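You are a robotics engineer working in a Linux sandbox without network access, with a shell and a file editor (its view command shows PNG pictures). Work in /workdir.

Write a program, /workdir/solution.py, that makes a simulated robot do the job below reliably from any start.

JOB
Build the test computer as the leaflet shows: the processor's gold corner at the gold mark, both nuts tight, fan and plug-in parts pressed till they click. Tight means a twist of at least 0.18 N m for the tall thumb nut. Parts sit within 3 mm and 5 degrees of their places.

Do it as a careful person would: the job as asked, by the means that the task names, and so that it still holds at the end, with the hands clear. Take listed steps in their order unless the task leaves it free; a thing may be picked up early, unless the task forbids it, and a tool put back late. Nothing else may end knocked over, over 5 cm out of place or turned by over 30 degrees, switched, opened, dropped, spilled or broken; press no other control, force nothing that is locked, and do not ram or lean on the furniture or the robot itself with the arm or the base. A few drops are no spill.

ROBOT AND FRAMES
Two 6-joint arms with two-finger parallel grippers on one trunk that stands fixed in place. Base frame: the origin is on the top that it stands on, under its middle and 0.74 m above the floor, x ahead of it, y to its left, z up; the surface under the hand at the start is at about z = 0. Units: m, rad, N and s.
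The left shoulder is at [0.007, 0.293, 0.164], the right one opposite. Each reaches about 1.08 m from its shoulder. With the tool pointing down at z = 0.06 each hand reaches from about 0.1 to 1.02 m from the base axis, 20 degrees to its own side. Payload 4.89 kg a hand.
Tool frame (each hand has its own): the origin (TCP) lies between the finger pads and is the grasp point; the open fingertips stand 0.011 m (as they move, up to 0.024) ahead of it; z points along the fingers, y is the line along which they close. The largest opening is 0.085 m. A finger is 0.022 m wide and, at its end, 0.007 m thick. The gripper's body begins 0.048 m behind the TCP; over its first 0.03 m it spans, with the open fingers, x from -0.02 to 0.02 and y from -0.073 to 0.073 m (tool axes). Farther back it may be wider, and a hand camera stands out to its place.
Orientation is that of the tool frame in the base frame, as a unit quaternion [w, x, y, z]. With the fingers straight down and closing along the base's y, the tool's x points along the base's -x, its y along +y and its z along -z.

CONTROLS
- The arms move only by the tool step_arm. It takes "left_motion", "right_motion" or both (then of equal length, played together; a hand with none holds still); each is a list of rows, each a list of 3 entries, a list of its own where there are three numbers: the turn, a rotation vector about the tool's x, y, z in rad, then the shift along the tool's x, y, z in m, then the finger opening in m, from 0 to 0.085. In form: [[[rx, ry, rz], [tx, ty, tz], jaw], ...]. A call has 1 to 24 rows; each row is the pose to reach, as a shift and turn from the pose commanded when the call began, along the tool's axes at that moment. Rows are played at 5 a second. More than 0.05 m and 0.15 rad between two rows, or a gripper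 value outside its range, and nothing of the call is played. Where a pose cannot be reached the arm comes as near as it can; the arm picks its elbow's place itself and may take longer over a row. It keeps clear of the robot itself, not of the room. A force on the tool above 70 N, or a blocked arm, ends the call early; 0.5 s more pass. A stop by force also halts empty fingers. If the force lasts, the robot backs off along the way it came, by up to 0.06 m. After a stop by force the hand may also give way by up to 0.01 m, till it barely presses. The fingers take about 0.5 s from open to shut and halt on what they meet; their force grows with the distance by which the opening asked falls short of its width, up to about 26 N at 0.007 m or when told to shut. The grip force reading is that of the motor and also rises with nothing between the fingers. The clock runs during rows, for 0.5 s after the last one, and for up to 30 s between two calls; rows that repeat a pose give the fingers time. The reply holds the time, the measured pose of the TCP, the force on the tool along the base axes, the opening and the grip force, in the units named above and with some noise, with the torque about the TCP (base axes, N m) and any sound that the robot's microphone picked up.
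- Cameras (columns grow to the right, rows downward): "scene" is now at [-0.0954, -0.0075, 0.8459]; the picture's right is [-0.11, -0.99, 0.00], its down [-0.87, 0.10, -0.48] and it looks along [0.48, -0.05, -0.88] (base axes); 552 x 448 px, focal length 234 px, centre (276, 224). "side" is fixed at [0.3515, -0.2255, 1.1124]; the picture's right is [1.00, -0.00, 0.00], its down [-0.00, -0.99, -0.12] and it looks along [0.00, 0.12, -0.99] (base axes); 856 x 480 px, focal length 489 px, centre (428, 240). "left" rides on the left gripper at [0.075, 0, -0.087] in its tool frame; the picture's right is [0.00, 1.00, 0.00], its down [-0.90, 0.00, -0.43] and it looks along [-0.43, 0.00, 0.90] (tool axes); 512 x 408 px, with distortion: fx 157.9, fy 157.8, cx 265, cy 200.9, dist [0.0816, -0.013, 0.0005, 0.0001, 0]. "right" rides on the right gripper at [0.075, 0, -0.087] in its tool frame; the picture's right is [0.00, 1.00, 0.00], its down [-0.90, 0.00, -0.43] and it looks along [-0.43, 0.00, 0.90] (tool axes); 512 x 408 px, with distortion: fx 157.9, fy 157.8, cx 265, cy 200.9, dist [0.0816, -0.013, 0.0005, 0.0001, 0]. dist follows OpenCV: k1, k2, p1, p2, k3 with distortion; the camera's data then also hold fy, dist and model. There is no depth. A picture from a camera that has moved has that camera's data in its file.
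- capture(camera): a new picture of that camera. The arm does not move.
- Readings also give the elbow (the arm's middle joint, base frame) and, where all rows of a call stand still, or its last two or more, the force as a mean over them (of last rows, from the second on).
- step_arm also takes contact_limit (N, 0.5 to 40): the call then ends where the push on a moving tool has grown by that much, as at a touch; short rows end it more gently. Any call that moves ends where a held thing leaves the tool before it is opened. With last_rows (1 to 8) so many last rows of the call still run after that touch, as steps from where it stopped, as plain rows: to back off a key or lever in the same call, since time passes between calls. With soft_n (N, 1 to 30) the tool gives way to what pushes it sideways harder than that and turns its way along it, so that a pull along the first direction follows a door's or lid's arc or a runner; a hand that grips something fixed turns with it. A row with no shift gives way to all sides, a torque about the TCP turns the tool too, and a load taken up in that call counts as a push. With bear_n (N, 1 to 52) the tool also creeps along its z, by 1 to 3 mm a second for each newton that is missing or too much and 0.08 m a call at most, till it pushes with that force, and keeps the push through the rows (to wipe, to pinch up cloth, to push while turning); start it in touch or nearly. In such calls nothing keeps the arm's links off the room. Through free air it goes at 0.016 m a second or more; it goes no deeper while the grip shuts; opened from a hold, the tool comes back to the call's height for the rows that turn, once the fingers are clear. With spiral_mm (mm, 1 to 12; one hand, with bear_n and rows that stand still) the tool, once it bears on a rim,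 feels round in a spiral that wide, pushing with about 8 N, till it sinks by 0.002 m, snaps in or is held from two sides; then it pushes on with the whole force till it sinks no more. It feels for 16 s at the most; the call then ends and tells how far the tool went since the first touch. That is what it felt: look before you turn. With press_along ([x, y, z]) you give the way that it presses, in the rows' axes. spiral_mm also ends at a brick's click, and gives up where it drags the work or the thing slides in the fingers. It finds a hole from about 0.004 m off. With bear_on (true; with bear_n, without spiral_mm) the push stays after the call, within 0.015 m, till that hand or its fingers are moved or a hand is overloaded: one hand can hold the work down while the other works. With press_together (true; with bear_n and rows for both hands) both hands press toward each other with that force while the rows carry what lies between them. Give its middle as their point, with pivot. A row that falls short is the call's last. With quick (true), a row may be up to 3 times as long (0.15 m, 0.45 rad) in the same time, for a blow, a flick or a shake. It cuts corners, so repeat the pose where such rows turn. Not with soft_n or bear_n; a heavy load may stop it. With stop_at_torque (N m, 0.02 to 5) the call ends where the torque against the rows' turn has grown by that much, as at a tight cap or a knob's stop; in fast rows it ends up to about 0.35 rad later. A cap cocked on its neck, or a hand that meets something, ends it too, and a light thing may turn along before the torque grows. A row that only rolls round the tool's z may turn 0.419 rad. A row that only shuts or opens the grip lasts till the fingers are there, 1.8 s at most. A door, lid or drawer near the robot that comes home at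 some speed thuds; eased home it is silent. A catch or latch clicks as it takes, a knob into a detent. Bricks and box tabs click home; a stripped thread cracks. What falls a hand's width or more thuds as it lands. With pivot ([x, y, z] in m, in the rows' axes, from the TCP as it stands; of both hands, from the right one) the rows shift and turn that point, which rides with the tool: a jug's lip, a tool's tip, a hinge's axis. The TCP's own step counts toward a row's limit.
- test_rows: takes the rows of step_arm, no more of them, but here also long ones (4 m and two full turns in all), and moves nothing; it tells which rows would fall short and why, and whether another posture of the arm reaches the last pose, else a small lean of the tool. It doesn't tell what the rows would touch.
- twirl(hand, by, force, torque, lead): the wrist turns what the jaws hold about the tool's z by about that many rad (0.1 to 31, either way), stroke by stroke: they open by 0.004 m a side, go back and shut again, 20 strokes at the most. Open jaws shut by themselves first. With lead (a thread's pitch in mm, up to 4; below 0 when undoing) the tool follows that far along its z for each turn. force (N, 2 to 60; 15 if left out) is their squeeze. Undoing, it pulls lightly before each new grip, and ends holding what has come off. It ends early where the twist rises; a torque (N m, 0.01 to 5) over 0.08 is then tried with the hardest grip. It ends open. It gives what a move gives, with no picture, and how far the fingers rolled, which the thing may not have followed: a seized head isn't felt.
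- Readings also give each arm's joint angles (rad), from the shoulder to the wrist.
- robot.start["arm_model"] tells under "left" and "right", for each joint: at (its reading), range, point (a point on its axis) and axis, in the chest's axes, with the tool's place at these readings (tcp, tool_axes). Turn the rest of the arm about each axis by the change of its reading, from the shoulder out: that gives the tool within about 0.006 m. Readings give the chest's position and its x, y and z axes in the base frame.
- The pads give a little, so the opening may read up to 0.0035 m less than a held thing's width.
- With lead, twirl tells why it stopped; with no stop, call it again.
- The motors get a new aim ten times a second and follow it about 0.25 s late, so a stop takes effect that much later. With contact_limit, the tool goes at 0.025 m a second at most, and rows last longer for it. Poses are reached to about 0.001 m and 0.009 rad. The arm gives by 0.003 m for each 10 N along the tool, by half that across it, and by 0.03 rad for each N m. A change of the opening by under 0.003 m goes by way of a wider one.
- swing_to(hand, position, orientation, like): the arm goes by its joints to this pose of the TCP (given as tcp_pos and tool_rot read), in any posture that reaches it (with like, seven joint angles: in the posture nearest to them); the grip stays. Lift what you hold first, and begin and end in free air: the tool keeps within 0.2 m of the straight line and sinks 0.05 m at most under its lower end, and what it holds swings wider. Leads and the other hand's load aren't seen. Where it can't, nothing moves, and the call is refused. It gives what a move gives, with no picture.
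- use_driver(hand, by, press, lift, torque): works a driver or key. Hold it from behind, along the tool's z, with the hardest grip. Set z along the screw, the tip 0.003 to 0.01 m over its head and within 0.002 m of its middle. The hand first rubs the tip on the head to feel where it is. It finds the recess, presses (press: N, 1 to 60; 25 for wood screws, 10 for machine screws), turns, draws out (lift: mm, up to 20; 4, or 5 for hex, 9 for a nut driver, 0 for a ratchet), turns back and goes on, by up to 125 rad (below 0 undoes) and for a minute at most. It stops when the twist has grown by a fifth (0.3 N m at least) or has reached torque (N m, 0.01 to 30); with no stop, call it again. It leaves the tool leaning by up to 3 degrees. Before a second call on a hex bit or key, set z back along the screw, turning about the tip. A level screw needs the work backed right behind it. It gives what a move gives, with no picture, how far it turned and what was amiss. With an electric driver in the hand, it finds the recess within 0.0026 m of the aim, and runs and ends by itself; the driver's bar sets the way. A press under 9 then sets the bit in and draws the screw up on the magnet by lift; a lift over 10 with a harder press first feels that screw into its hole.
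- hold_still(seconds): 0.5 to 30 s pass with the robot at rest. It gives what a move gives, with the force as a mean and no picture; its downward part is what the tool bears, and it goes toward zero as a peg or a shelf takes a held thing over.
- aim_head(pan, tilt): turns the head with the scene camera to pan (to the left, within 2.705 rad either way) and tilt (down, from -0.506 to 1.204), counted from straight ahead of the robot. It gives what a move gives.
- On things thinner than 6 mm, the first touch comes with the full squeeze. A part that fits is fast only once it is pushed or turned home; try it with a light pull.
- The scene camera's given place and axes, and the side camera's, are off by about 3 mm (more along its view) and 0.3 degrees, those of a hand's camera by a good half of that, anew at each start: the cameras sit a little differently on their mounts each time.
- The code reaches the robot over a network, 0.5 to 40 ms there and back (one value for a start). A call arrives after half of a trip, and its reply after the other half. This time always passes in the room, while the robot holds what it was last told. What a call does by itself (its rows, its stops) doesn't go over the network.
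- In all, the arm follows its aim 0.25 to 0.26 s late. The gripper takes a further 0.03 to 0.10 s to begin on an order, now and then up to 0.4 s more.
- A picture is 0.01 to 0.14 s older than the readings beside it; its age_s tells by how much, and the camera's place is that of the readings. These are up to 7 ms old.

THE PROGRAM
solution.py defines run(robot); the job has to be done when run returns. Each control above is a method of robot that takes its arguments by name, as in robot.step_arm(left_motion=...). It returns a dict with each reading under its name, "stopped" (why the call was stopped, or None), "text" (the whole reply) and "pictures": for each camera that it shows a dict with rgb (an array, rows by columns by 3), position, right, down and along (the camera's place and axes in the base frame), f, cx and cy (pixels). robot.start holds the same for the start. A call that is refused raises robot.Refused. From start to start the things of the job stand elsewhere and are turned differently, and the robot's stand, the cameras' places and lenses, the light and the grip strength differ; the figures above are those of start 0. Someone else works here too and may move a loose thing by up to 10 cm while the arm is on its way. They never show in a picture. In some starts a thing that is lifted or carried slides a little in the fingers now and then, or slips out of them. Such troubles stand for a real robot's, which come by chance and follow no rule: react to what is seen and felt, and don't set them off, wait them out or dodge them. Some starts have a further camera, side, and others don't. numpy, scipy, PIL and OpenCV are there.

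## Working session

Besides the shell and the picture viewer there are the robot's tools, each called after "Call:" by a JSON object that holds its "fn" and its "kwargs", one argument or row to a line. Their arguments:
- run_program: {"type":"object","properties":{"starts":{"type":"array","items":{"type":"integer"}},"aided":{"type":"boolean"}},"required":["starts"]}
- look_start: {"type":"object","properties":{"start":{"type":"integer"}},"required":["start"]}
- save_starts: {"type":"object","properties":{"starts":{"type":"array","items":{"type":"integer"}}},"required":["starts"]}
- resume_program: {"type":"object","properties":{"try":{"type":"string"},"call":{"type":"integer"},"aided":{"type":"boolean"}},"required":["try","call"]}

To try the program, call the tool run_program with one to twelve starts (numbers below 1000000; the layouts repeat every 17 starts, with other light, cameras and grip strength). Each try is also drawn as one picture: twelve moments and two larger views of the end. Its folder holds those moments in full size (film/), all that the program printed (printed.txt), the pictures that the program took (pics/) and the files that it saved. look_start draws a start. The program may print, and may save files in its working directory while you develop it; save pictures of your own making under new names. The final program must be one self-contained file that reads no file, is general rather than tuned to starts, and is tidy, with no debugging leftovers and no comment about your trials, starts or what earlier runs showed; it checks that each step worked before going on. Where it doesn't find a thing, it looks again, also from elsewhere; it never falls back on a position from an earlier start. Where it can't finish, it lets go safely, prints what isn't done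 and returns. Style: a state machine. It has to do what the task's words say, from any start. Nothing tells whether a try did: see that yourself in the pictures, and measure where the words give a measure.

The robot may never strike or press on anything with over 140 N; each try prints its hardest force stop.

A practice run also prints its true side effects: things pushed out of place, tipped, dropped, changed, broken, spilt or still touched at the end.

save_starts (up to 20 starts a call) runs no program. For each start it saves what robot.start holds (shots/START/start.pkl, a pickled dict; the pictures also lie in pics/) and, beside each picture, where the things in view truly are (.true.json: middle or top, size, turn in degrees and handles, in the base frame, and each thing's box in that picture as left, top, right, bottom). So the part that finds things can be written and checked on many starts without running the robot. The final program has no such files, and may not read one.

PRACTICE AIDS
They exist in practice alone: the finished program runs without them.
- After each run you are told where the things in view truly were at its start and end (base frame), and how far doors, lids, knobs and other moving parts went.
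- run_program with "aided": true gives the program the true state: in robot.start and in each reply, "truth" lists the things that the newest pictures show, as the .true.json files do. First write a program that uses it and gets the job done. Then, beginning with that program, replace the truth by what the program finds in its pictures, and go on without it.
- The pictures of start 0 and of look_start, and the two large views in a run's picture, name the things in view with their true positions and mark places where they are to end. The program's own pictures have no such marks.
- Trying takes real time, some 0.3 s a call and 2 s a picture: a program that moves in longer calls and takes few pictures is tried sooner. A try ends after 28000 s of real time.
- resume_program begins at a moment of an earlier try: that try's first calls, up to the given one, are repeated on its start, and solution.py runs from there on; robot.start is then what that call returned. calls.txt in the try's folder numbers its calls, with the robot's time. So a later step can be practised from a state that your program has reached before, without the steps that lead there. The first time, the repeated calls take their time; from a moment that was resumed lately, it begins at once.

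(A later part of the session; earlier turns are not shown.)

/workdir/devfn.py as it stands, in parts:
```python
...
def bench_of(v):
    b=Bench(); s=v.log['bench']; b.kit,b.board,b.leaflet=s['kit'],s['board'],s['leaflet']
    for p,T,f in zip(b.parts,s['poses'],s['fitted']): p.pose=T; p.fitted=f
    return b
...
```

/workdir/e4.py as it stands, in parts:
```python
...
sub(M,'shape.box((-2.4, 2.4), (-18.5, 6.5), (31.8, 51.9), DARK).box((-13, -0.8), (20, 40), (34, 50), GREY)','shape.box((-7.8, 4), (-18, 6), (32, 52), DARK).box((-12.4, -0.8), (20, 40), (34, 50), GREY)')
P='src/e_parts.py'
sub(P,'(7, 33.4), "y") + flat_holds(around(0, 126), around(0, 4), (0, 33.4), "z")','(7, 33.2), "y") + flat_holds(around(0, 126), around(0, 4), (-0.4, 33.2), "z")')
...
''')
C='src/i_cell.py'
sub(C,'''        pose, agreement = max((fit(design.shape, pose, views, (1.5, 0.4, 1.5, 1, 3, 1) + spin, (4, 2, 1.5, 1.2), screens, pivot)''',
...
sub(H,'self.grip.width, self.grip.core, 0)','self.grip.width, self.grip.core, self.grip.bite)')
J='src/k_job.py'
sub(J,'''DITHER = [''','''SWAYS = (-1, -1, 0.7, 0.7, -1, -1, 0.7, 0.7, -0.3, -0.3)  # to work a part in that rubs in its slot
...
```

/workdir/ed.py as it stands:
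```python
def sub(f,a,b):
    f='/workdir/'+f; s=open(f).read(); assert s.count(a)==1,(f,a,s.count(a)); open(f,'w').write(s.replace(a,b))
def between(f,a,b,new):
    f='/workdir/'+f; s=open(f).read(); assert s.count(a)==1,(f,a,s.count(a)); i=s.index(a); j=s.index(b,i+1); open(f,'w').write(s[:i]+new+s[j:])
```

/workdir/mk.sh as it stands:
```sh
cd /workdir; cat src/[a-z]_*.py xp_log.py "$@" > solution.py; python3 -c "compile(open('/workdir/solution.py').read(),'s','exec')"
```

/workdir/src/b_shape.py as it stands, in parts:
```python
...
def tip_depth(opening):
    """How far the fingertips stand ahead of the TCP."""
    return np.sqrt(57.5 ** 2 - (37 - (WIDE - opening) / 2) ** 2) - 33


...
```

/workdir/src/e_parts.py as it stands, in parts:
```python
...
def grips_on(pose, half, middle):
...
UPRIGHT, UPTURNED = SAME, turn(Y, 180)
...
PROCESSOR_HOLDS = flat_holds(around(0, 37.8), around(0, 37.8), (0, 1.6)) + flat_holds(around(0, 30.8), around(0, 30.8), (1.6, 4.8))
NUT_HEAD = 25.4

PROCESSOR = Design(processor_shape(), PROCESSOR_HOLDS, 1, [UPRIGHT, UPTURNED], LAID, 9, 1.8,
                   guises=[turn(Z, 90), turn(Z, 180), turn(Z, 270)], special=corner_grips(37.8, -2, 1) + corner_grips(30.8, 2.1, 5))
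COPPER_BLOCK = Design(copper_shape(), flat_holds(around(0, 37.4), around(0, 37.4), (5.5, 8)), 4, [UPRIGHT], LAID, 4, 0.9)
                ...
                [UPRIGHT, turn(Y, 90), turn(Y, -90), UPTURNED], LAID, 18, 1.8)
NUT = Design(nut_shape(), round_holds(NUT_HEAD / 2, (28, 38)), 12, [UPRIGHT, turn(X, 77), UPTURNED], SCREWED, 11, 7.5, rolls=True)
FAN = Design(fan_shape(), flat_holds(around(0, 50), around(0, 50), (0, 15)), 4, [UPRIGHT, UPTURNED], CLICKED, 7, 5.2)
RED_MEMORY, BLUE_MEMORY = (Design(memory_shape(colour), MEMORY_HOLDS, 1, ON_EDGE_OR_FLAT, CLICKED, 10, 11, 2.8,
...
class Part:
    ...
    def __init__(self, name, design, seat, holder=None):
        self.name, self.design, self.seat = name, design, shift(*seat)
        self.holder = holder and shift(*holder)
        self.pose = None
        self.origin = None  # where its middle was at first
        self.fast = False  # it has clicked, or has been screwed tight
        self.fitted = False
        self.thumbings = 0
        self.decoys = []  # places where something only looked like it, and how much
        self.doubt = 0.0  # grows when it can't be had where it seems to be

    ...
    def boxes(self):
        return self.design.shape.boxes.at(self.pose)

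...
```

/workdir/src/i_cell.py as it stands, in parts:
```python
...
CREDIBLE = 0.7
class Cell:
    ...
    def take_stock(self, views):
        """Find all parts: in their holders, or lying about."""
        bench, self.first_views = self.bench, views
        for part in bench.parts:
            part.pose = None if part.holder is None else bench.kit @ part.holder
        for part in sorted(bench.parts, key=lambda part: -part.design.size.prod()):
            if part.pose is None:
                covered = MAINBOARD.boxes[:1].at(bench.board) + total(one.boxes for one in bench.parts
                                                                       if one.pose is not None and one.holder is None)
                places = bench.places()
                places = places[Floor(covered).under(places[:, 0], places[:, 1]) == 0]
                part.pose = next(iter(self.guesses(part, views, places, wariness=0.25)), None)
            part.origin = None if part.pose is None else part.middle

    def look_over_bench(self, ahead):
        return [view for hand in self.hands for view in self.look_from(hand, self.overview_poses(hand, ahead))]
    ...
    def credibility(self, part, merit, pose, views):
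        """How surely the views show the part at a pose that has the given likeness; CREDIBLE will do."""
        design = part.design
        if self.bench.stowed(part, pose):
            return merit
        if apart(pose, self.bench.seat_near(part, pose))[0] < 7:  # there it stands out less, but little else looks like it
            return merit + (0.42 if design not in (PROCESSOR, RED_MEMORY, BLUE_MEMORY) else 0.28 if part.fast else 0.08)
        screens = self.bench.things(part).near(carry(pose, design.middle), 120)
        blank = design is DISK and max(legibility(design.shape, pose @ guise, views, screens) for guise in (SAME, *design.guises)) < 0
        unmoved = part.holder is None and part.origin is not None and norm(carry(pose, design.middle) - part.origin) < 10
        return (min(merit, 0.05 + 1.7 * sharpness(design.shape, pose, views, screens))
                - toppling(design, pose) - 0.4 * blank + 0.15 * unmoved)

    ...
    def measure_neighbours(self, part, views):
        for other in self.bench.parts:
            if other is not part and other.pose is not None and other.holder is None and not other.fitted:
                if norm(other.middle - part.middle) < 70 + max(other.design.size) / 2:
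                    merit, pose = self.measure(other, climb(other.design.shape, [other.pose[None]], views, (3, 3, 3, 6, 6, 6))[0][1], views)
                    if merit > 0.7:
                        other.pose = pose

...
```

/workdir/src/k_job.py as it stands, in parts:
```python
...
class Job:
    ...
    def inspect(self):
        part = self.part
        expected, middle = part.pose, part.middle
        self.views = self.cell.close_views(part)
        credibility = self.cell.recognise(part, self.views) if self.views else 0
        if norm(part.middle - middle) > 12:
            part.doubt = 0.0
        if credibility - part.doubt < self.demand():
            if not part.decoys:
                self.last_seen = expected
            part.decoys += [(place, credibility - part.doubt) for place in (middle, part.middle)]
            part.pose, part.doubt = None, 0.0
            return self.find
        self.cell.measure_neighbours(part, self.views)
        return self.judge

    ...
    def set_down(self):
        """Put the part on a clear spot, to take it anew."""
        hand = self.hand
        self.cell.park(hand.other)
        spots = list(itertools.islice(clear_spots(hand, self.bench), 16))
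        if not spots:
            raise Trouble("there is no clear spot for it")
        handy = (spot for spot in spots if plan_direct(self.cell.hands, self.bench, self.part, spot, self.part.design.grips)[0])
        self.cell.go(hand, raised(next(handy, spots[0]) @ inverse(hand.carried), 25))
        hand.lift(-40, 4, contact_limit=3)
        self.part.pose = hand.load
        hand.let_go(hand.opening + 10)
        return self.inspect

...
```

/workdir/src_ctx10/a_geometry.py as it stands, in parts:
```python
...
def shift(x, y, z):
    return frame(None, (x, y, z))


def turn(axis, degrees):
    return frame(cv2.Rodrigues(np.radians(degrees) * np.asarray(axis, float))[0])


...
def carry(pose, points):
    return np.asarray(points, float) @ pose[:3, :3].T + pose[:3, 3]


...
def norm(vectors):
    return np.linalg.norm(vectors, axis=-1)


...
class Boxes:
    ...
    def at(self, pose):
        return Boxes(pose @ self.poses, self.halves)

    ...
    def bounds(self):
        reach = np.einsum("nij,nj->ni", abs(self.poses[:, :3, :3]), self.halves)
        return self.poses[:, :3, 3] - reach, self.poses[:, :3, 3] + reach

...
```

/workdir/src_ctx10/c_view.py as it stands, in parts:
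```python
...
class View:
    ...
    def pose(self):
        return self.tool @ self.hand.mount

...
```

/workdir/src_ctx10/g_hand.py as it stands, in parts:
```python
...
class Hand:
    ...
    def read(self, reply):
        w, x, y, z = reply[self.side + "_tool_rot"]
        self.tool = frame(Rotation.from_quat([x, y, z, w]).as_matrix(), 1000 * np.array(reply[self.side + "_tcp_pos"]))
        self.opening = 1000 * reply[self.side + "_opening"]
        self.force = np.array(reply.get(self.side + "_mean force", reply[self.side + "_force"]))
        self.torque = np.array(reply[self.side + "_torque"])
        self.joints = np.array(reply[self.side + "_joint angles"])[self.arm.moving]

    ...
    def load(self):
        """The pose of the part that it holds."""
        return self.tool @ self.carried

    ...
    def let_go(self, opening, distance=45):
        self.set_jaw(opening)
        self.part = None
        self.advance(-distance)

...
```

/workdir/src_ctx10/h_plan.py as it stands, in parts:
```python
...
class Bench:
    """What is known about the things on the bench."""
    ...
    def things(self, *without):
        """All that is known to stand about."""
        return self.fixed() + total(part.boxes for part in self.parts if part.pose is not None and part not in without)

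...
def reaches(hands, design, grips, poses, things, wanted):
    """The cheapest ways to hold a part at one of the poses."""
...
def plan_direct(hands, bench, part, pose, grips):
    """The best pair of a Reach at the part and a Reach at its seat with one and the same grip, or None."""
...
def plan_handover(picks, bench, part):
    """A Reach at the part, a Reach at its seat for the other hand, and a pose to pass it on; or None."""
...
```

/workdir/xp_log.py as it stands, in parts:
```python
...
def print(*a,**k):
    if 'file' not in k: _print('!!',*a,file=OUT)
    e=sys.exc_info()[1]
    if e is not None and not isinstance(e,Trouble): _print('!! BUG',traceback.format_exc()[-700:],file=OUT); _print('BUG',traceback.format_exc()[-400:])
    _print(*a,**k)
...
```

```bash
cd /workdir && python3 - <<'E'
from ed import *
sub('src/e_parts.py','''NUT_HEAD = 25.4
''','''NUT_HEAD = 25.4
STEM_GRIPS = [grip for angle in range(0, 180, 30) for grip in grips_on(shift(0, 0, 11) @ turn(Z, angle), (1, 5.8, 11), 24 * Z)
              if grip.pose[2, 2] > 0.6]
''')
sub('src/e_parts.py','''SCREWED, 11, 7.5, rolls=True)''','''SCREWED, 11, 7.5,
             rolls=True, special=STEM_GRIPS)''')
E
cat > a3.py <<'E'
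exec(open('/workdir/dev.py').read())
V,rig,d=load('020_start9')
def desc(w):
    if w is None: return '-'
    g=w.grip; return '%s w%.0f o%.0f c%.1f+%.1f tip%s z%s'%(w.hand.side[0],g.width,w.opening,g.cost,w.cost,carry(g.pose,[0,0,tip_depth(g.width)]).round(0),g.pose[:3,2].round(1))
names=sys.argv[1:]
for k,name in enumerate([p.name for p in Bench().parts]):
    if name in('nut 2','memory module 2','memory module 3') or names and not any(n in name for n in names): continue
    v=next(v for v in V if v.tag=='approach '+name); b=bench_of(v); p=b.parts[k]; D=p.design
    for ri,rest in enumerate(D.rests+([UPTURNED] if not any(np.allclose(r,UPTURNED) for r in D.rests) and min(D.size)>8 else [])):
        for spot,yaw in (((560,300),20),((560,-450),110)):
            T=turn(Z,yaw)@rest; low=D.shape.boxes.at(T).bounds()[0][:,2].min()
            p.pose=shift(spot[0],spot[1],-low)@T; t=time.time()
            direct,c=plan_direct(rig.hands,b,p,p.pose,D.grips); r=None; c2=np.inf
            if c>18:
                picks=reaches(rig.hands,D,D.grips,[p.pose],b.things(p),150)
                r,c2=plan_handover(picks,b,p)
            best=r if c2+3<c else direct
            print(name,ri,'up',rest[2,:3].round(1),spot,'%.0fs'%(time.time()-t),'%.1f %.1f'%(c,c2),(desc(best[0]),desc(best[1]),'PASS'*(best is r)) if best else 'NONE',flush=True)
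E
export OMP_NUM_THREADS=1 OPENBLAS_NUM_THREADS=1; (timeout 560 python3 a3.py proc copper cooler nut fan > /tmp/a.txt 2>&1 &); timeout 560 python3 a3.py memory card buzzer battery disk > /tmp/b.txt 2>&1; sleep 20; cat /tmp/a.txt /tmp/b.txt | sed "s/\. / /g; s/  */ /g; s/'//g"
```

```text
processor 0 up [0 0 1.] (560, 300) 1s 17.8 inf (l w31 o47 c10.7+2.3 tip[0 0 2.] z[ 0 0 -1.], l w31 o47 c10.7+4.8 tip[0 0 2.] z[ 0 0 -1.], )
processor 0 up [0 0 1.] (560, -450) 1s 15.8 inf (r w31 o47 c5.0+5.5 tip[-0 -8 10.] z[-0 -0.7 -0.7], r w31 o47 c5.0+5.3 tip[-0 -8 10.] z[-0 -0.7 -0.7], )
processor 1 up [-0 0 -1.] (560, 300) 2s inf 24.7 (l w38 o54 c8.3+3.4 tip[0 0 4.] z[0 0 1.], r w38 o54 c6.9+4.7 tip[ 0 0 -4.] z[ 0 0 -1.], PASS)
processor 1 up [-0 0 -1.] (560, -450) 2s inf 25.9 (r w38 o54 c8.3+4.2 tip[0 0 4.] z[0 0 1.], l w38 o54 c6.9+5.1 tip[ 0 0 -4.] z[ 0 0 -1.], PASS)
copper block 0 up [0 0 1.] (560, 300) 2s 13.8 inf (l w37 o53 c6.5+2.5 tip[0 0 2.] z[ 0 0 -1.], l w37 o53 c6.5+4.8 tip[0 0 2.] z[ 0 0 -1.], )
copper block 0 up [0 0 1.] (560, -450) 2s 14.0 inf (r w37 o53 c6.5+3.2 tip[0 0 2.] z[ 0 0 -1.], r w37 o53 c6.5+4.3 tip[0 0 2.] z[ 0 0 -1.], )
cooler 0 up [0 0 1.] (560, 300) 1s 6.6 inf (l w50 o66 c2.1+1.8 tip[ 0 0 13.] z[ 0 0 -1.], l w50 o66 c2.1+2.8 tip[ 0 0 13.] z[ 0 0 -1.], )
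cooler 0 up [0 0 1.] (560, -450) 0s 6.1 inf (r w50 o66 c1.5+2.3 tip[0 0 6.] z[ 0 0 -1.], r w50 o66 c1.5+2.3 tip[0 0 6.] z[ 0 0 -1.], )
cooler 1 up [-1 0 0.] (560, 300) 6s inf 10.0 (l w50 o66 c3.1+1.7 tip[-1 0 34.] z[1 0 0.], r w50 o66 c1.5+2.3 tip[0 0 6.] z[ 0 0 -1.], PASS)
cooler 1 up [-1 0 0.] (560, -450) 1s 17.9 inf (r w50 o66 c8.8+4.5 tip[-11 0 10.] z[ 0.7 0 -0.7], r w50 o66 c8.8+4.5 tip[-11 0 10.] z[ 0.7 0 -0.7], )
cooler 2 up [1 0 0.] (560, 300) 4s inf 9.9 (l w50 o66 c3.1+1.6 tip[ 1 0 35.] z[-1 0 -0.], r w50 o66 c1.5+2.3 tip[0 0 6.] z[ 0 0 -1.], PASS)
cooler 2 up [1 0 0.] (560, -450) 9s inf 11.2 (r w50 o66 c3.1+2.5 tip[ 1 0 35.] z[-1 0 -0.], l w50 o66 c1.5+2.8 tip[0 0 6.] z[ 0 0 -1.], PASS)
cooler 3 up [-0 0 -1.] (560, 300) 5s inf 9.5 (l w50 o66 c1.7+1.8 tip[ 0 0 24.] z[0 0 1.], r w50 o66 c2.1+2.6 tip[ 0 0 13.] z[ 0 0 -1.], PASS)
cooler 3 up [-0 0 -1.] (560, -450) 5s inf 10.5 (r w50 o66 c1.7+2.3 tip[ 0 0 24.] z[0 0 1.], l w50 o66 c2.1+3.0 tip[ 0 0 13.] z[ 0 0 -1.], PASS)
nut 1 0 up [0 0 1.] (560, 300) 3s 8.6 inf (l w25 o41 c4.4+1.7 tip[-0 0 26.] z[-0 0 -1.], l w25 o41 c4.4+2.6 tip[-0 0 26.] z[-0 0 -1.], )
nut 1 0 up [0 0 1.] (560, -450) 3s 9.2 inf (r w25 o41 c4.4+2.3 tip[ 0 0 26.] z[ 0 0 -1.], r w25 o41 c4.4+2.5 tip[ 0 0 26.] z[ 0 0 -1.], )
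nut 1 1 up [0 1 0.2] (560, 300) 12s 19.5 22.8 (l w25 o41 c11.2+3.6 tip[-0 -3 30.] z[-0 -0.7 -0.7], l w25 o41 c11.2+4.7 tip[-0 -3 30.] z[-0 -0.7 -0.7], )
nut 1 1 up [0 1 0.2] (560, -450) 12s inf 23.5 (r w25 o41 c9.2+2.6 tip[-0 -6 31.] z[-0 -0.9 -0.3], l w25 o41 c4.4+2.6 tip[ 0 0 26.] z[ 0 0 -1.], PASS)
nut 1 2 up [-0 0 -1.] (560, 300) 15s inf 12.8 (l w12 o28 c2.9+1.7 tip[ 0 0 17.] z[0 0 1.], r w25 o41 c4.4+2.5 tip[ 0 0 26.] z[ 0 0 -1.], PASS)
nut 1 2 up [-0 0 -1.] (560, -450) 14s inf 13.5 (r w12 o28 c2.9+2.3 tip[ 0 0 17.] z[0 0 1.], l w25 o41 c4.4+2.6 tip[-0 0 26.] z[-0 0 -1.], PASS)
fan 0 up [0 0 1.] (560, 300) 1s 7.9 inf (l w50 o66 c2.7+2.1 tip[0 0 3.] z[ 0 0 -1.], l w50 o66 c2.7+3.2 tip[0 0 3.] z[ 0 0 -1.], )
fan 0 up [0 0 1.] (560, -450) 0s 8.1 inf (r w50 o66 c2.7+2.7 tip[0 0 3.] z[ 0 0 -1.], r w50 o66 c2.7+2.8 tip[0 0 3.] z[ 0 0 -1.], )
fan 1 up [-0 0 -1.] (560, 300) 4s inf 11.5 (l w50 o66 c2.7+2.1 tip[ 0 0 12.] z[0 0 1.], r w50 o66 c2.7+2.8 tip[0 0 3.] z[ 0 0 -1.], PASS)
fan 1 up [-0 0 -1.] (560, -450) 5s inf 12.6 (r w50 o66 c2.7+2.7 tip[ 0 0 12.] z[0 0 1.], l w50 o66 c2.7+3.2 tip[0 0 3.] z[ 0 0 -1.], PASS)
memory module 1 0 up [0 0 1.] (560, 300) 0s 6.5 inf (l w6 o22 c1.6+1.7 tip[0 0 9.] z[ 0 0 -1.], l w6 o22 c1.6+3.2 tip[0 0 9.] z[ 0 0 -1.], )
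memory module 1 0 up [0 0 1.] (560, -450) 0s 6.1 inf (r w6 o22 c1.6+2.5 tip[0 0 9.] z[ 0 0 -1.], r w6 o22 c1.6+2.0 tip[0 0 9.] z[ 0 0 -1.], )
memory module 1 1 up [0 1 0.] (560, 300) 2s inf 19.3 (l w34 o50 c10.9+3.4 tip[35 -2 16.] z[ 0 -1 0.], r w6 o22 c1.6+2.0 tip[0 0 9.] z[ 0 0 -1.], PASS)
memory module 1 1 up [0 1 0.] (560, -450) 3s inf 21.1 (r w34 o50 c10.9+4.1 tip[35 -2 16.] z[ 0 -1 0.], l w6 o22 c1.6+3.2 tip[0 0 9.] z[ 0 0 -1.], PASS)
memory module 1 2 up [ 0 -1 0.] (560, 300) 3s inf 19.4 (l w34 o50 c10.9+3.6 tip[35 2 16.] z[ 0 1 -0.], r w6 o22 c1.6+2.0 tip[0 0 9.] z[ 0 0 -1.], PASS)
memory module 1 2 up [ 0 -1 0.] (560, -450) 2s inf 21.4 (r w34 o50 c10.9+4.4 tip[-35 2 16.] z[ 0 1 -0.], l w6 o22 c1.6+3.2 tip[0 0 9.] z[ 0 0 -1.], PASS)
memory module 4 0 up [0 0 1.] (560, 300) 2s 14.8 inf (l w6 o22 c5.2+1.7 tip[-0 0 27.] z[ 0 0 -1.], l w6 o9 c5.2+7.9 tip[-0 0 27.] z[ 0 0 -1.], )
memory module 4 0 up [0 0 1.] (560, -450) 2s 13.9 inf (r w6 o22 c5.2+2.5 tip[-0 0 27.] z[ 0 0 -1.], r w6 o9 c5.2+6.2 tip[-0 0 27.] z[ 0 0 -1.], )
memory module 4 1 up [0 1 0.] (560, 300) 2s inf 27.1 (l w34 o50 c10.9+3.4 tip[35 -2 16.] z[ 0 -1 0.], r w6 o9 c5.2+6.2 tip[-0 0 27.] z[ 0 0 -1.], PASS)
memory module 4 1 up [0 1 0.] (560, -450) 3s inf 29.4 (r w34 o50 c10.9+4.1 tip[35 -2 16.] z[ 0 -1 0.], l w6 o9 c5.2+7.9 tip[-0 0 27.] z[ 0 0 -1.], PASS)
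memory module 4 2 up [ 0 -1 0.] (560, 300) 3s inf 27.2 (l w34 o50 c10.9+3.6 tip[35 2 16.] z[ 0 1 -0.], r w6 o9 c5.2+6.2 tip[-0 0 27.] z[ 0 0 -1.], PASS)
memory module 4 2 up [ 0 -1 0.] (560, -450) 2s inf 29.7 (r w34 o50 c10.9+4.4 tip[-35 2 16.] z[ 0 1 -0.], l w6 o9 c5.2+7.9 tip[-0 0 27.] z[ 0 0 -1.], PASS)
network card 0 up [1 0.2 0 ] (560, 300) 2s inf 20.7 (l w45 o61 c11.2+2.4 tip[-5 33 30.] z[-1 0 -0.], r w12 o28 c3.4+2.4 tip[-2 -6 35.] z[ 0 0 -1.], PASS)
network card 0 up [1 0.2 0 ] (560, -450) 2s inf 21.9 (r w45 o61 c11.2+3.2 tip[-5 33 30.] z[-1 0 -0.], l w12 o28 c3.4+2.7 tip[-2 -6 35.] z[ 0 0 -1.], PASS)
network card 1 up [-1 0 0.] (560, 300) 1s inf 23.4 (l w45 o61 c12.6+3.7 tip[ 3 32 30.] z[ 1 -0 0.], r w12 o28 c3.4+2.4 tip[-2 -6 35.] z[ 0 0 -1.], PASS)
network card 1 up [-1 0 0.] (560, -450) 1s inf 25.6 (r w45 o61 c14.2+4.0 tip[ 3 -44 30.] z[ 1 -0 0.], l w12 o28 c3.4+2.7 tip[-2 -6 35.] z[ 0 0 -1.], PASS)
network card 2 up [-0 0 -1.] (560, 300) 3s inf 16.4 (l w12 o28 c5.7+1.8 tip[-2 -6 38.] z[0 0 1.], r w12 o28 c5.1+2.4 tip[-2 -6 43.] z[ 0 0 -1.], PASS)
network card 2 up [-0 0 -1.] (560, -450) 3s inf 17.3 (r w12 o28 c5.7+2.3 tip[-2 -6 38.] z[0 0 1.], l w12 o28 c5.1+2.7 tip[-2 -6 43.] z[ 0 0 -1.], PASS)
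buzzer 0 up [-1 0 0.] (560, 300) 4s inf 23.5 (l w17 o33 c8.3+2.3 tip[5 0 4.] z[1 0 0.], r w17 o33 c6.6+2.1 tip[-0 -0 16.] z[ 0 0 -1.], PASS)
buzzer 0 up [-1 0 0.] (560, -450) 4s inf 25.1 (r w17 o33 c8.3+2.9 tip[5 0 4.] z[1 0 0.], l w17 o33 c6.6+3.0 tip[ 0 -0 16.] z[-0 0 -1.], PASS)
buzzer 1 up [-0 0 -1.] (560, 300) 7s inf 20.0 (l w17 o33 c6.3+1.7 tip[ 0 0 14.] z[0 0 1.], r w17 o33 c6.6+2.1 tip[-0 -0 16.] z[ 0 0 -1.], PASS)
buzzer 1 up [-0 0 -1.] (560, -450) 9s inf 21.5 (r w17 o33 c6.3+2.3 tip[ 0 0 14.] z[0 0 1.], l w17 o33 c6.6+3.0 tip[ 0 -0 16.] z[-0 0 -1.], PASS)
battery 0 up [0 0 1.] (560, 300) 2s 10.6 inf (l w18 o34 c5.0+1.8 tip[-0 -0 15.] z[ 0 0 -1.], l w18 o34 c5.0+3.8 tip[-0 -0 15.] z[ 0 0 -1.], )
battery 0 up [0 0 1.] (560, -450) 2s 10.7 inf (r w18 o34 c5.0+2.3 tip[-0 -0 15.] z[ 0 0 -1.], r w18 o34 c5.0+3.4 tip[-0 -0 15.] z[ 0 0 -1.], )
battery 1 up [-1 0 0.] (560, 300) 5s inf 17.5 (l w21 o37 c4.0+1.7 tip[ 3 -11 10.] z[ 1 -0 0.], r w18 o34 c7.5+2.6 tip[ 0 21 15.] z[ 0 0 -1.], PASS)
battery 1 up [-1 0 0.] (560, -450) 5s inf 18.6 (r w21 o37 c4.0+2.3 tip[ 3 -11 10.] z[ 1 -0 0.], l w18 o34 c7.5+3.2 tip[ 0 21 15.] z[ 0 0 -1.], PASS)
battery 2 up [1 0 0.] (560, 300) 5s inf 18.2 (l w21 o37 c6.6+1.6 tip[ -3 -32 11.] z[-1 0 -0.], r w18 o34 c5.0+3.4 tip[-0 -0 15.] z[ 0 0 -1.], PASS)
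battery 2 up [1 0 0.] (560, -450) 5s inf 18.6 (r w21 o37 c4.0+2.3 tip[ -3 -11 10.] z[-1 0 -0.], l w18 o34 c7.5+3.2 tip[ 0 21 15.] z[ 0 0 -1.], PASS)
battery 3 up [-0 0 -1.] (560, 300) 4s inf 15.4 (l w18 o34 c3.9+1.8 tip[0 0 8.] z[0 0 1.], r w18 o34 c5.0+3.4 tip[-0 -0 15.] z[ 0 0 -1.], PASS)
battery 3 up [-0 0 -1.] (560, -450) 5s inf 16.3 (r w18 o34 c3.9+2.3 tip[0 0 8.] z[0 0 1.], l w18 o34 c5.0+3.8 tip[-0 -0 15.] z[ 0 0 -1.], PASS)
disk drive 0 up [0 0 1.] (560, 300) 0s 7.1 inf (l w12 o28 c3.0+1.7 tip[-0 0 76.] z[ 0 0 -1.], l w12 o28 c3.0+2.4 tip[-0 0 76.] z[ 0 0 -1.], )
disk drive 0 up [0 0 1.] (560, -450) 1s 8.1 inf (r w12 o28 c3.0+2.5 tip[-0 0 76.] z[ 0 0 -1.], r w12 o28 c3.0+2.7 tip[-0 0 76.] z[ 0 0 -1.], )
disk drive 1 up [0 1 0.] (560, 300) 4s inf 13.4 (l w70 o85 c3.7+2.7 tip[-0 -2 50.] z[-0 -1 -0.], r w12 o28 c3.0+2.7 tip[-0 0 76.] z[ 0 0 -1.], PASS)
disk drive 1 up [0 1 0.] (560, -450) 4s inf 13.0 (r w70 o85 c3.7+2.6 tip[-0 -2 50.] z[-0 -1 -0.], l w12 o28 c3.0+2.4 tip[-0 0 76.] z[ 0 0 -1.], PASS)
disk drive 2 up [ 0 -1 0.] (560, 300) 6s inf 12.9 (l w70 o85 c3.7+2.3 tip[ 0 2 50.] z[0 1 0.], r w12 o28 c3.0+2.7 tip[-0 0 76.] z[ 0 0 -1.], PASS)
disk drive 2 up [ 0 -1 0.] (560, -450) 3s inf 20.3 (r w70 o85 c8.4+5.2 tip[ 0 2 11.] z[0 1 0.], l w12 o28 c3.0+2.4 tip[-0 0 76.] z[ 0 0 -1.], PASS)
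disk drive 3 up [-0 0 -1.] (560, 300) 5s inf inf NONE
disk drive 3 up [-0 0 -1.] (560, -450) 6s inf inf NONE
```

```bash
cd /workdir && python3 - <<'E'
from ed import *
sub('src/e_parts.py','''        self.origin = None  # where its middle was at first
''','''        self.origin = None  # where its middle was at first
        self.haunt = None  # where its middle last was for certain
''')
sub('src/i_cell.py','''        unmoved = part.holder is None and part.origin is not None and norm(carry(pose, design.middle) - part.origin) < 10
''','''        unmoved = part.haunt is not None and norm(carry(pose, design.middle) - part.haunt) < 10
''')
sub('src/i_cell.py','''            part.origin = None if part.pose is None else part.middle
''','''            part.origin = None if part.pose is None else part.middle
            part.haunt = part.origin if part.holder is None else None
''')
sub('src/i_cell.py','0.15 * unmoved','0.18 * unmoved')
sub('src/k_job.py','''        self.cell.measure_neighbours(part, self.views)
''','''        part.haunt = part.middle if credibility > CREDIBLE else None
        self.cell.measure_neighbours(part, self.views)
''')
sub('src/k_job.py','''        self.part.pose = hand.load
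        hand.let_go(hand.opening + 10)''','''        self.part.pose = hand.load
        self.part.haunt = self.part.middle
        hand.let_go(hand.opening + 10)''')
E
for s in 1 9 12; do echo == $s; grep -v "^ " runs/020_start$s/detail.txt | awk '{print $1}' | sort | uniq -c | sort -rn | awk '{printf "%s:%s ",$2,$1}'; echo; grep "cred\|LEAN\|astray" runs/020_start$s/detail.txt | cut -c1-150 | sed 's/  */ /g' | awk '/cred/{for(i=1;i<=NF;i++) if($i=="cred" && $(i+1)<0.85) print; next} {print}'; done
```

```text
== 1
judge:18 inspect:18 next_part:17 check:16 show:14 release:14 plan:14 insert:14 grasp:14 carry_over:14 approach:14 aim:14 push_home:8 thumb:2 screw:2 review:2 hand_over:2 survey:1 finish:1 !!:1 
 astray 0.4 0.6
 seated memory module 2 cred 0.80 [ 0.6 1.5 -1.1 3.6 -1. 0. ] e-t[ 1.2 1.1 -4.8] y-90 t3
 astray 1.2 4.9
 LEAN #401 push_home memory module 3 {1: 0, 2: 1, 3: 2}
 LEAN #403 release memory module 3 {1: 0, 2: 4, 3: 1}
 seated network card cred 0.63 [ 0.1 -0.1 -0. -0.2 -0.6 0.1] e-t[0.5 0.5 0.5] y-90 t0
 astray 0.5 0.5
 astray 3.4 2.4
 LEAN #647 thumb memory module 2 {1: 0, 2: 2, 3: 1, 4: 0}
 LEAN #649 thumb memory module 2 {1: 0, 2: 4, 3: 1, 4: 0}
 LEAN #653 thumb memory module 2 {1: 0, 2: 2, 3: 1, 4: 0}
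 seated memory module 2 cred 0.82 [-0. 0.4 1.2 2.2 0.1 0. ] e-t[-0.2 -0.2 0.5] y-90 t2
== 9
next_part:18 judge:17 inspect:17 insert:15 check:15 aim:15 show:14 release:14 plan:14 grasp:14 carry_over:14 approach:14 push_home:9 screw:2 review:2 hand_over:2 withdraw:1 thumb:1 survey:1 finish:1 !!:1 
 astray 0.3 0.1
 astray 0.6 1.3
 astray 1.1 2.1
 LEAN #684 thumb memory module 4 {1: 0, 2: 0, 3: 1, 4: 2}
 LEAN #688 thumb memory module 4 {1: 0, 2: 0, 3: 1, 4: 5}
 LEAN #689 thumb memory module 4 {1: 0, 2: 0, 3: 1, 4: 2}
== 12
next_part:17 judge:16 inspect:16 check:16 show:14 release:14 plan:14 insert:14 grasp:14 carry_over:14 approach:14 aim:14 push_home:8 thumb:2 screw:2 review:2 hand_over:2 survey:1 finish:1 !!:1 
 astray 1.3 5.4
 LEAN #401 thumb memory module 3 {1: 1, 2: 1, 3: 4}
 LEAN #404 thumb memory module 3 {1: 1, 2: 1, 3: 1}
 seated network card cred 0.79 [ 0.1 0.2 -0.2 -0.4 -0.6 0.1] e-t[ 0.3 -0.1 0.3] y-90 t0
 cred 0.81 doubt 0.00 [399.7 289.7 58. ] tilt 0 e-t[-0.3 -0.3 0. ] y-90 t0
 astray 0.9 2.1
 LEAN #656 thumb memory module 1 {1: 3, 2: 1, 3: 0, 4: 0}
 LEAN #658 thumb memory module 1 {1: 1, 2: 1, 3: 0, 4: 0}
```

```bash
cd /workdir && sh mk.sh
```

```text
(no output)
```

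Call:
{"fn": "run_program", "kwargs": {
  "starts": [4,11,14,15,16,5,7,2],
  "aided": true
}}

```text
start 4: the program ran to its end; ended at 1381 s after 716 calls; force stops 0; side effects: none; picture: runs/021_start4/film.png
truly, at the start (base frame, m): salvaged processor middle [0.215, 0.205, 0.02], turned -90.0 degrees; copper block middle [0.215, 0.275, 0.022], turned -90.0 degrees; finned cooler middle [0.464, 0.205, 0.027], turned 98.0 degrees; backup battery middle [0.485, -0.327, 0.017], turned 20.0 degrees; tall thumb nut middle [0.389, 0.188, 0.027], turned 110.0 degrees; tall thumb nut middle [0.309, 0.275, 0.027], turned 110.0 degrees; cooling fan middle [0.292, 0.428, 0.008], turned 87.0 degrees; memory module middle [0.265, -0.214, 0.025], turned -90.0 degrees; memory module middle [0.265, -0.174, 0.025], turned -90.0 degrees; memory module middle [0.265, -0.254, 0.025], turned -90.0 degrees; memory module middle [0.265, -0.294, 0.025], turned -90.0 degrees; network card middle [0.162, -0.207, 0.007], turned -79.0 degrees; buzzer middle [0.451, 0.134, 0.017], turned -18.0 degrees; disk drive middle [0.4, 0.34, 0.058], turned -90.0 degrees; leaflet middle [0.621, -0.022, 0.133], turned -89.0 degrees
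truly, at the end (base frame, m): salvaged processor middle [0.314, 0.044, 0.028], turned -90.0 degrees; copper block middle [0.315, 0.044, 0.035], turned -90.0 degrees; finned cooler middle [0.314, 0.044, 0.057], turned 90.0 degrees; backup battery middle [0.208, 0.05, 0.031], turned 90.0 degrees; tall thumb nut middle [0.314, -0.003, 0.063], turned 17.0 degrees; tall thumb nut middle [0.314, 0.091, 0.063], turned 2.0 degrees; cooling fan middle [0.314, 0.044, 0.076], turned 0.0 degrees; memory module middle [0.281, -0.042, 0.039], turned -90.0 degrees; memory module middle [0.281, -0.062, 0.039], turned -90.0 degrees; memory module middle [0.281, -0.082, 0.039], turned -90.0 degrees; memory module middle [0.281, -0.102, 0.04], turned -90.0 degrees; network card middle [0.245, 0.061, 0.049], turned -90.0 degrees; buzzer middle [0.218, -0.017, 0.033], turned -90.0 degrees; disk drive middle [0.307, 0.133, 0.07], turned -90.0 degrees; computer test bed middle [0.279, 0.016, 0.031], turned -90.0 degrees; scrap tray middle [0.195, 0.695, 0.013], turned -92.0 degrees
The test computer is built.

start 11: the program ran to its end; ended at 1316 s after 678 calls; force stops 0; side effects: none; picture: runs/021_start11/film.png
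truly, at the start (base frame, m): salvaged processor middle [0.215, 0.205, 0.02], turned -90.0 degrees; copper block middle [0.215, 0.275, 0.022], turned -90.0 degrees; finned cooler middle [0.286, 0.449, 0.019], turned 139.0 degrees; backup battery middle [0.514, -0.277, 0.011], turned -102.0 degrees; tall thumb nut middle [0.434, 0.14, 0.027], turned -166.0 degrees; tall thumb nut middle [0.457, 0.236, 0.027], turned -156.0 degrees; cooling fan middle [0.303, 0.265, 0.024], turned 0.0 degrees; memory module middle [0.265, -0.214, 0.025], turned -90.0 degrees; memory module middle [0.265, -0.174, 0.025], turned -90.0 degrees; memory module middle [0.265, -0.254, 0.025], turned -90.0 degrees; memory module middle [0.265, -0.294, 0.025], turned -90.0 degrees; network card middle [0.135, -0.122, 0.006], turned -82.0 degrees; buzzer middle [0.376, 0.26, 0.016], turned -31.0 degrees; disk drive middle [0.4, 0.34, 0.058], turned -90.0 degrees; leaflet middle [0.62, 0.018, 0.133], turned -91.0 degrees; computer kitting board middle [0.325, 0.015, 0.016], turned -90.0 degrees
truly, at the end (base frame, m): salvaged processor middle [0.315, 0.043, 0.028], turned -90.0 degrees; copper block middle [0.315, 0.043, 0.035], turned -90.0 degrees; finned cooler middle [0.315, 0.044, 0.057], turned 90.0 degrees; backup battery middle [0.209, 0.05, 0.031], turned -90.0 degrees; tall thumb nut middle [0.314, -0.004, 0.063], turned 92.0 degrees; tall thumb nut middle [0.314, 0.09, 0.063], turned 35.0 degrees; cooling fan middle [0.315, 0.044, 0.076], turned -180.0 degrees; memory module middle [0.281, -0.043, 0.039], turned -90.0 degrees; memory module middle [0.281, -0.063, 0.039], turned -90.0 degrees; memory module middle [0.281, -0.083, 0.039], turned -90.0 degrees; memory module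 middle [0.281, -0.103, 0.04], turned -90.0 degrees; network card middle [0.245, 0.06, 0.049], turned -90.0 degrees; buzzer middle [0.218, -0.018, 0.034], turned -90.0 degrees; disk drive middle [0.307, 0.132, 0.07], turned -90.0 degrees; computer test bed middle [0.279, 0.015, 0.031], turned -90.0 degrees; scrap tray middle [0.195, 0.695, 0.013], turned -92.0 degrees
The test computer is built.

start 14: the program ran to its end; ended at 2078 s after 1092 calls; force stops 0; side effects: none; picture: runs/021_start14/film.png
truly, at the start (base frame, m): salvaged processor middle [0.165, 0.155, 0.02], turned -90.0 degrees; copper block middle [0.165, 0.225, 0.022], turned -90.0 degrees; finned cooler middle [0.447, 0.285, 0.023], turned 97.0 degrees; backup battery middle [0.401, -0.326, 0.02], turned 78.0 degrees; tall thumb nut middle [0.388, 0.113, 0.027], turned 118.0 degrees; tall thumb nut middle [0.328, 0.241, 0.027], turned 5.0 degrees; cooling fan middle [0.231, 0.271, 0.022], turned -24.0 degrees; memory module middle [0.215, -0.264, 0.025], turned -90.0 degrees; memory module middle [0.215, -0.224, 0.025], turned -90.0 degrees; memory module middle [0.215, -0.304, 0.025], turned -90.0 degrees; memory module middle [0.215, -0.344, 0.025], turned -90.0 degrees; network card middle [0.395, 0.051, 0.014], turned -1.0 degrees; buzzer middle [0.192, 0.328, 0.017], turned 39.0 degrees; disk drive middle [0.35, 0.29, 0.058], turned -90.0 degrees; leaflet middle [0.574, -0.014, 0.133], turned -92.0 degrees; computer kitting board middle [0.275, -0.035, 0.016], turned -90.0 degrees
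truly, at the end (base frame, m): salvaged processor middle [0.265, -0.007, 0.028], turned -90.0 degrees; copper block middle [0.266, -0.007, 0.035], turned -90.0 degrees; finned cooler middle [0.265, -0.007, 0.057], turned 90.0 degrees; backup battery middle [0.399, -0.325, 0.019], turned 79.0 degrees; tall thumb nut middle [0.265, 0.04, 0.063], turned -40.0 degrees; tall thumb nut middle [0.265, -0.054, 0.063], turned -31.0 degrees; cooling fan middle [0.265, -0.007, 0.076], turned -90.0 degrees; memory module middle [0.232, -0.093, 0.039], turned -90.0 degrees; memory module middle [0.232, -0.113, 0.039], turned -90.0 degrees; memory module middle [0.232, -0.133, 0.039], turned -90.0 degrees; memory module middle [0.232, -0.153, 0.039], turned -90.0 degrees; network card middle [0.196, 0.011, 0.048], turned -90.0 degrees; buzzer middle [0.38, -0.029, 0.02], turned 122.0 degrees; disk drive middle [0.35, 0.29, 0.058], turned -90.0 degrees; red thumb nut middle [0.275, 0.722, 0.083], turned -90.0 degrees; computer kitting board middle [0.275, -0.035, 0.016], turned -90.0 degrees
memory module 4: it does not go in
buzzer: it has moved too far in the fingers to be passed on
buzzer: there is no clear spot for it
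buzzer: there is no clear spot for it
buzzer: there is no clear spot for it
buzzer: there is no clear spot for it
buzzer: there is no clear spot for it
buzzer: there is no clear spot for it
buzzer: there is no clear spot for it
buzzer: there is no clear spot for it
buzzer: there is no clear spot for it
buzzer: there is no clear spot for it
buzzer: there is no clear spot for it
buzzer: there is no clear spot for it
Not done: buzzer, battery, disk drive

start 15: the simulator could not run this start; take another

start 16: the simulator could not run this start; take another

start 5: the simulator could not run this start; take another

start 7: the program ran to its end; ended at 1470 s after 763 calls; force stops 0; side effects: none; picture: runs/021_start7/film.png
truly, at the start (base frame, m): salvaged processor middle [0.265, 0.105, 0.02], turned -90.0 degrees; copper block middle [0.265, 0.175, 0.022], turned -90.0 degrees; finned cooler middle [0.165, 0.202, 0.019], turned 2.0 degrees; backup battery middle [0.544, -0.239, 0.011], turned -91.0 degrees; tall thumb nut middle [0.476, 0.075, 0.027], turned 38.0 degrees; tall thumb nut middle [0.517, 0.182, 0.027], turned -177.0 degrees; cooling fan middle [0.322, 0.313, 0.013], turned 135.0 degrees; memory module middle [0.315, -0.314, 0.025], turned -90.0 degrees; memory module middle [0.315, -0.274, 0.025], turned -90.0 degrees; memory module middle [0.315, -0.354, 0.025], turned -90.0 degrees; memory module middle [0.315, -0.394, 0.025], turned -90.0 degrees; network card middle [0.22, -0.076, 0.012], turned -88.0 degrees; buzzer middle [0.204, 0.278, 0.008], turned 147.0 degrees; disk drive middle [0.45, 0.24, 0.058], turned -90.0 degrees; leaflet middle [0.676, -0.152, 0.133], turned -90.0 degrees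; computer kitting board middle [0.375, -0.085, 0.016], turned -90.0 degrees
truly, at the end (base frame, m): salvaged processor middle [0.365, -0.057, 0.028], turned -90.0 degrees; copper block middle [0.365, -0.056, 0.035], turned -90.0 degrees; finned cooler middle [0.365, -0.056, 0.057], turned -90.0 degrees; backup battery middle [0.258, -0.05, 0.031], turned -90.0 degrees; tall thumb nut middle [0.364, -0.104, 0.063], turned 62.0 degrees; tall thumb nut middle [0.364, -0.01, 0.063], turned 71.0 degrees; cooling fan middle [0.365, -0.056, 0.076], turned 90.0 degrees; memory module middle [0.331, -0.143, 0.039], turned -90.0 degrees; memory module middle [0.331, -0.163, 0.04], turned -90.0 degrees; memory module middle [0.332, -0.183, 0.039], turned -90.0 degrees; memory module middle [0.331, -0.202, 0.04], turned -90.0 degrees; network card middle [0.295, -0.039, 0.049], turned -90.0 degrees; buzzer middle [0.268, -0.118, 0.033], turned -90.0 degrees; disk drive middle [0.357, 0.032, 0.07], turned -90.0 degrees; scrap tray middle [0.245, 0.595, 0.013], turned -92.0 degrees; red thumb nut middle [0.375, 0.672, 0.083], turned -90.0 degrees
The test computer is built.

start 2: the program ran to its end; ended at 1456 s after 697 calls; force stops 0; side effects: none; picture: runs/021_start2/film.png
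truly, at the start (base frame, m): salvaged processor middle [0.165, 0.105, 0.02], turned -90.0 degrees; copper block middle [0.165, 0.175, 0.022], turned -90.0 degrees; finned cooler middle [0.24, 0.14, 0.037], turned -90.0 degrees; backup battery middle [0.369, -0.217, 0.019], turned 96.0 degrees; tall thumb nut middle [0.343, 0.115, 0.027], turned 103.0 degrees; tall thumb nut middle [0.315, 0.165, 0.027], turned 90.0 degrees; cooling fan middle [0.189, 0.269, 0.022], turned 55.0 degrees; memory module middle [0.215, -0.314, 0.025], turned -90.0 degrees; memory module middle [0.215, -0.274, 0.025], turned -90.0 degrees; memory module middle [0.215, -0.354, 0.025], turned -90.0 degrees; memory module middle [0.215, -0.394, 0.025], turned -90.0 degrees; network card middle [0.387, -0.394, 0.014], turned 95.0 degrees; buzzer middle [0.086, -0.033, 0.009], turned 40.0 degrees; disk drive middle [0.35, 0.24, 0.058], turned -90.0 degrees; leaflet middle [0.577, -0.083, 0.133], turned -90.0 degrees; computer kitting board middle [0.275, -0.085, 0.016], turned -90.0 degrees
truly, at the end (base frame, m): salvaged processor middle [0.265, -0.056, 0.028], turned -90.0 degrees; copper block middle [0.265, -0.057, 0.035], turned -90.0 degrees; finned cooler middle [0.265, -0.057, 0.057], turned -90.0 degrees; backup battery middle [0.159, -0.049, 0.031], turned 90.0 degrees; tall thumb nut middle [0.265, -0.103, 0.063], turned 7.0 degrees; tall thumb nut middle [0.265, -0.009, 0.063], turned -10.0 degrees; cooling fan middle [0.265, -0.057, 0.076], turned 0.0 degrees; memory module middle [0.232, -0.142, 0.039], turned -90.0 degrees; memory module middle [0.232, -0.162, 0.039], turned -90.0 degrees; memory module middle [0.232, -0.182, 0.039], turned -90.0 degrees; memory module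 middle [0.232, -0.202, 0.04], turned -90.0 degrees; network card middle [0.195, -0.038, 0.05], turned -90.0 degrees; buzzer middle [0.169, -0.117, 0.033], turned 90.0 degrees; disk drive middle [0.258, 0.033, 0.07], turned -90.0 degrees; red thumb nut middle [0.275, 0.672, 0.083], turned -90.0 degrees; computer kitting board middle [0.275, -0.085, 0.016], turned -90.0 degrees
memory module 4: the left hand was stopped on its way
The test computer is built.
```

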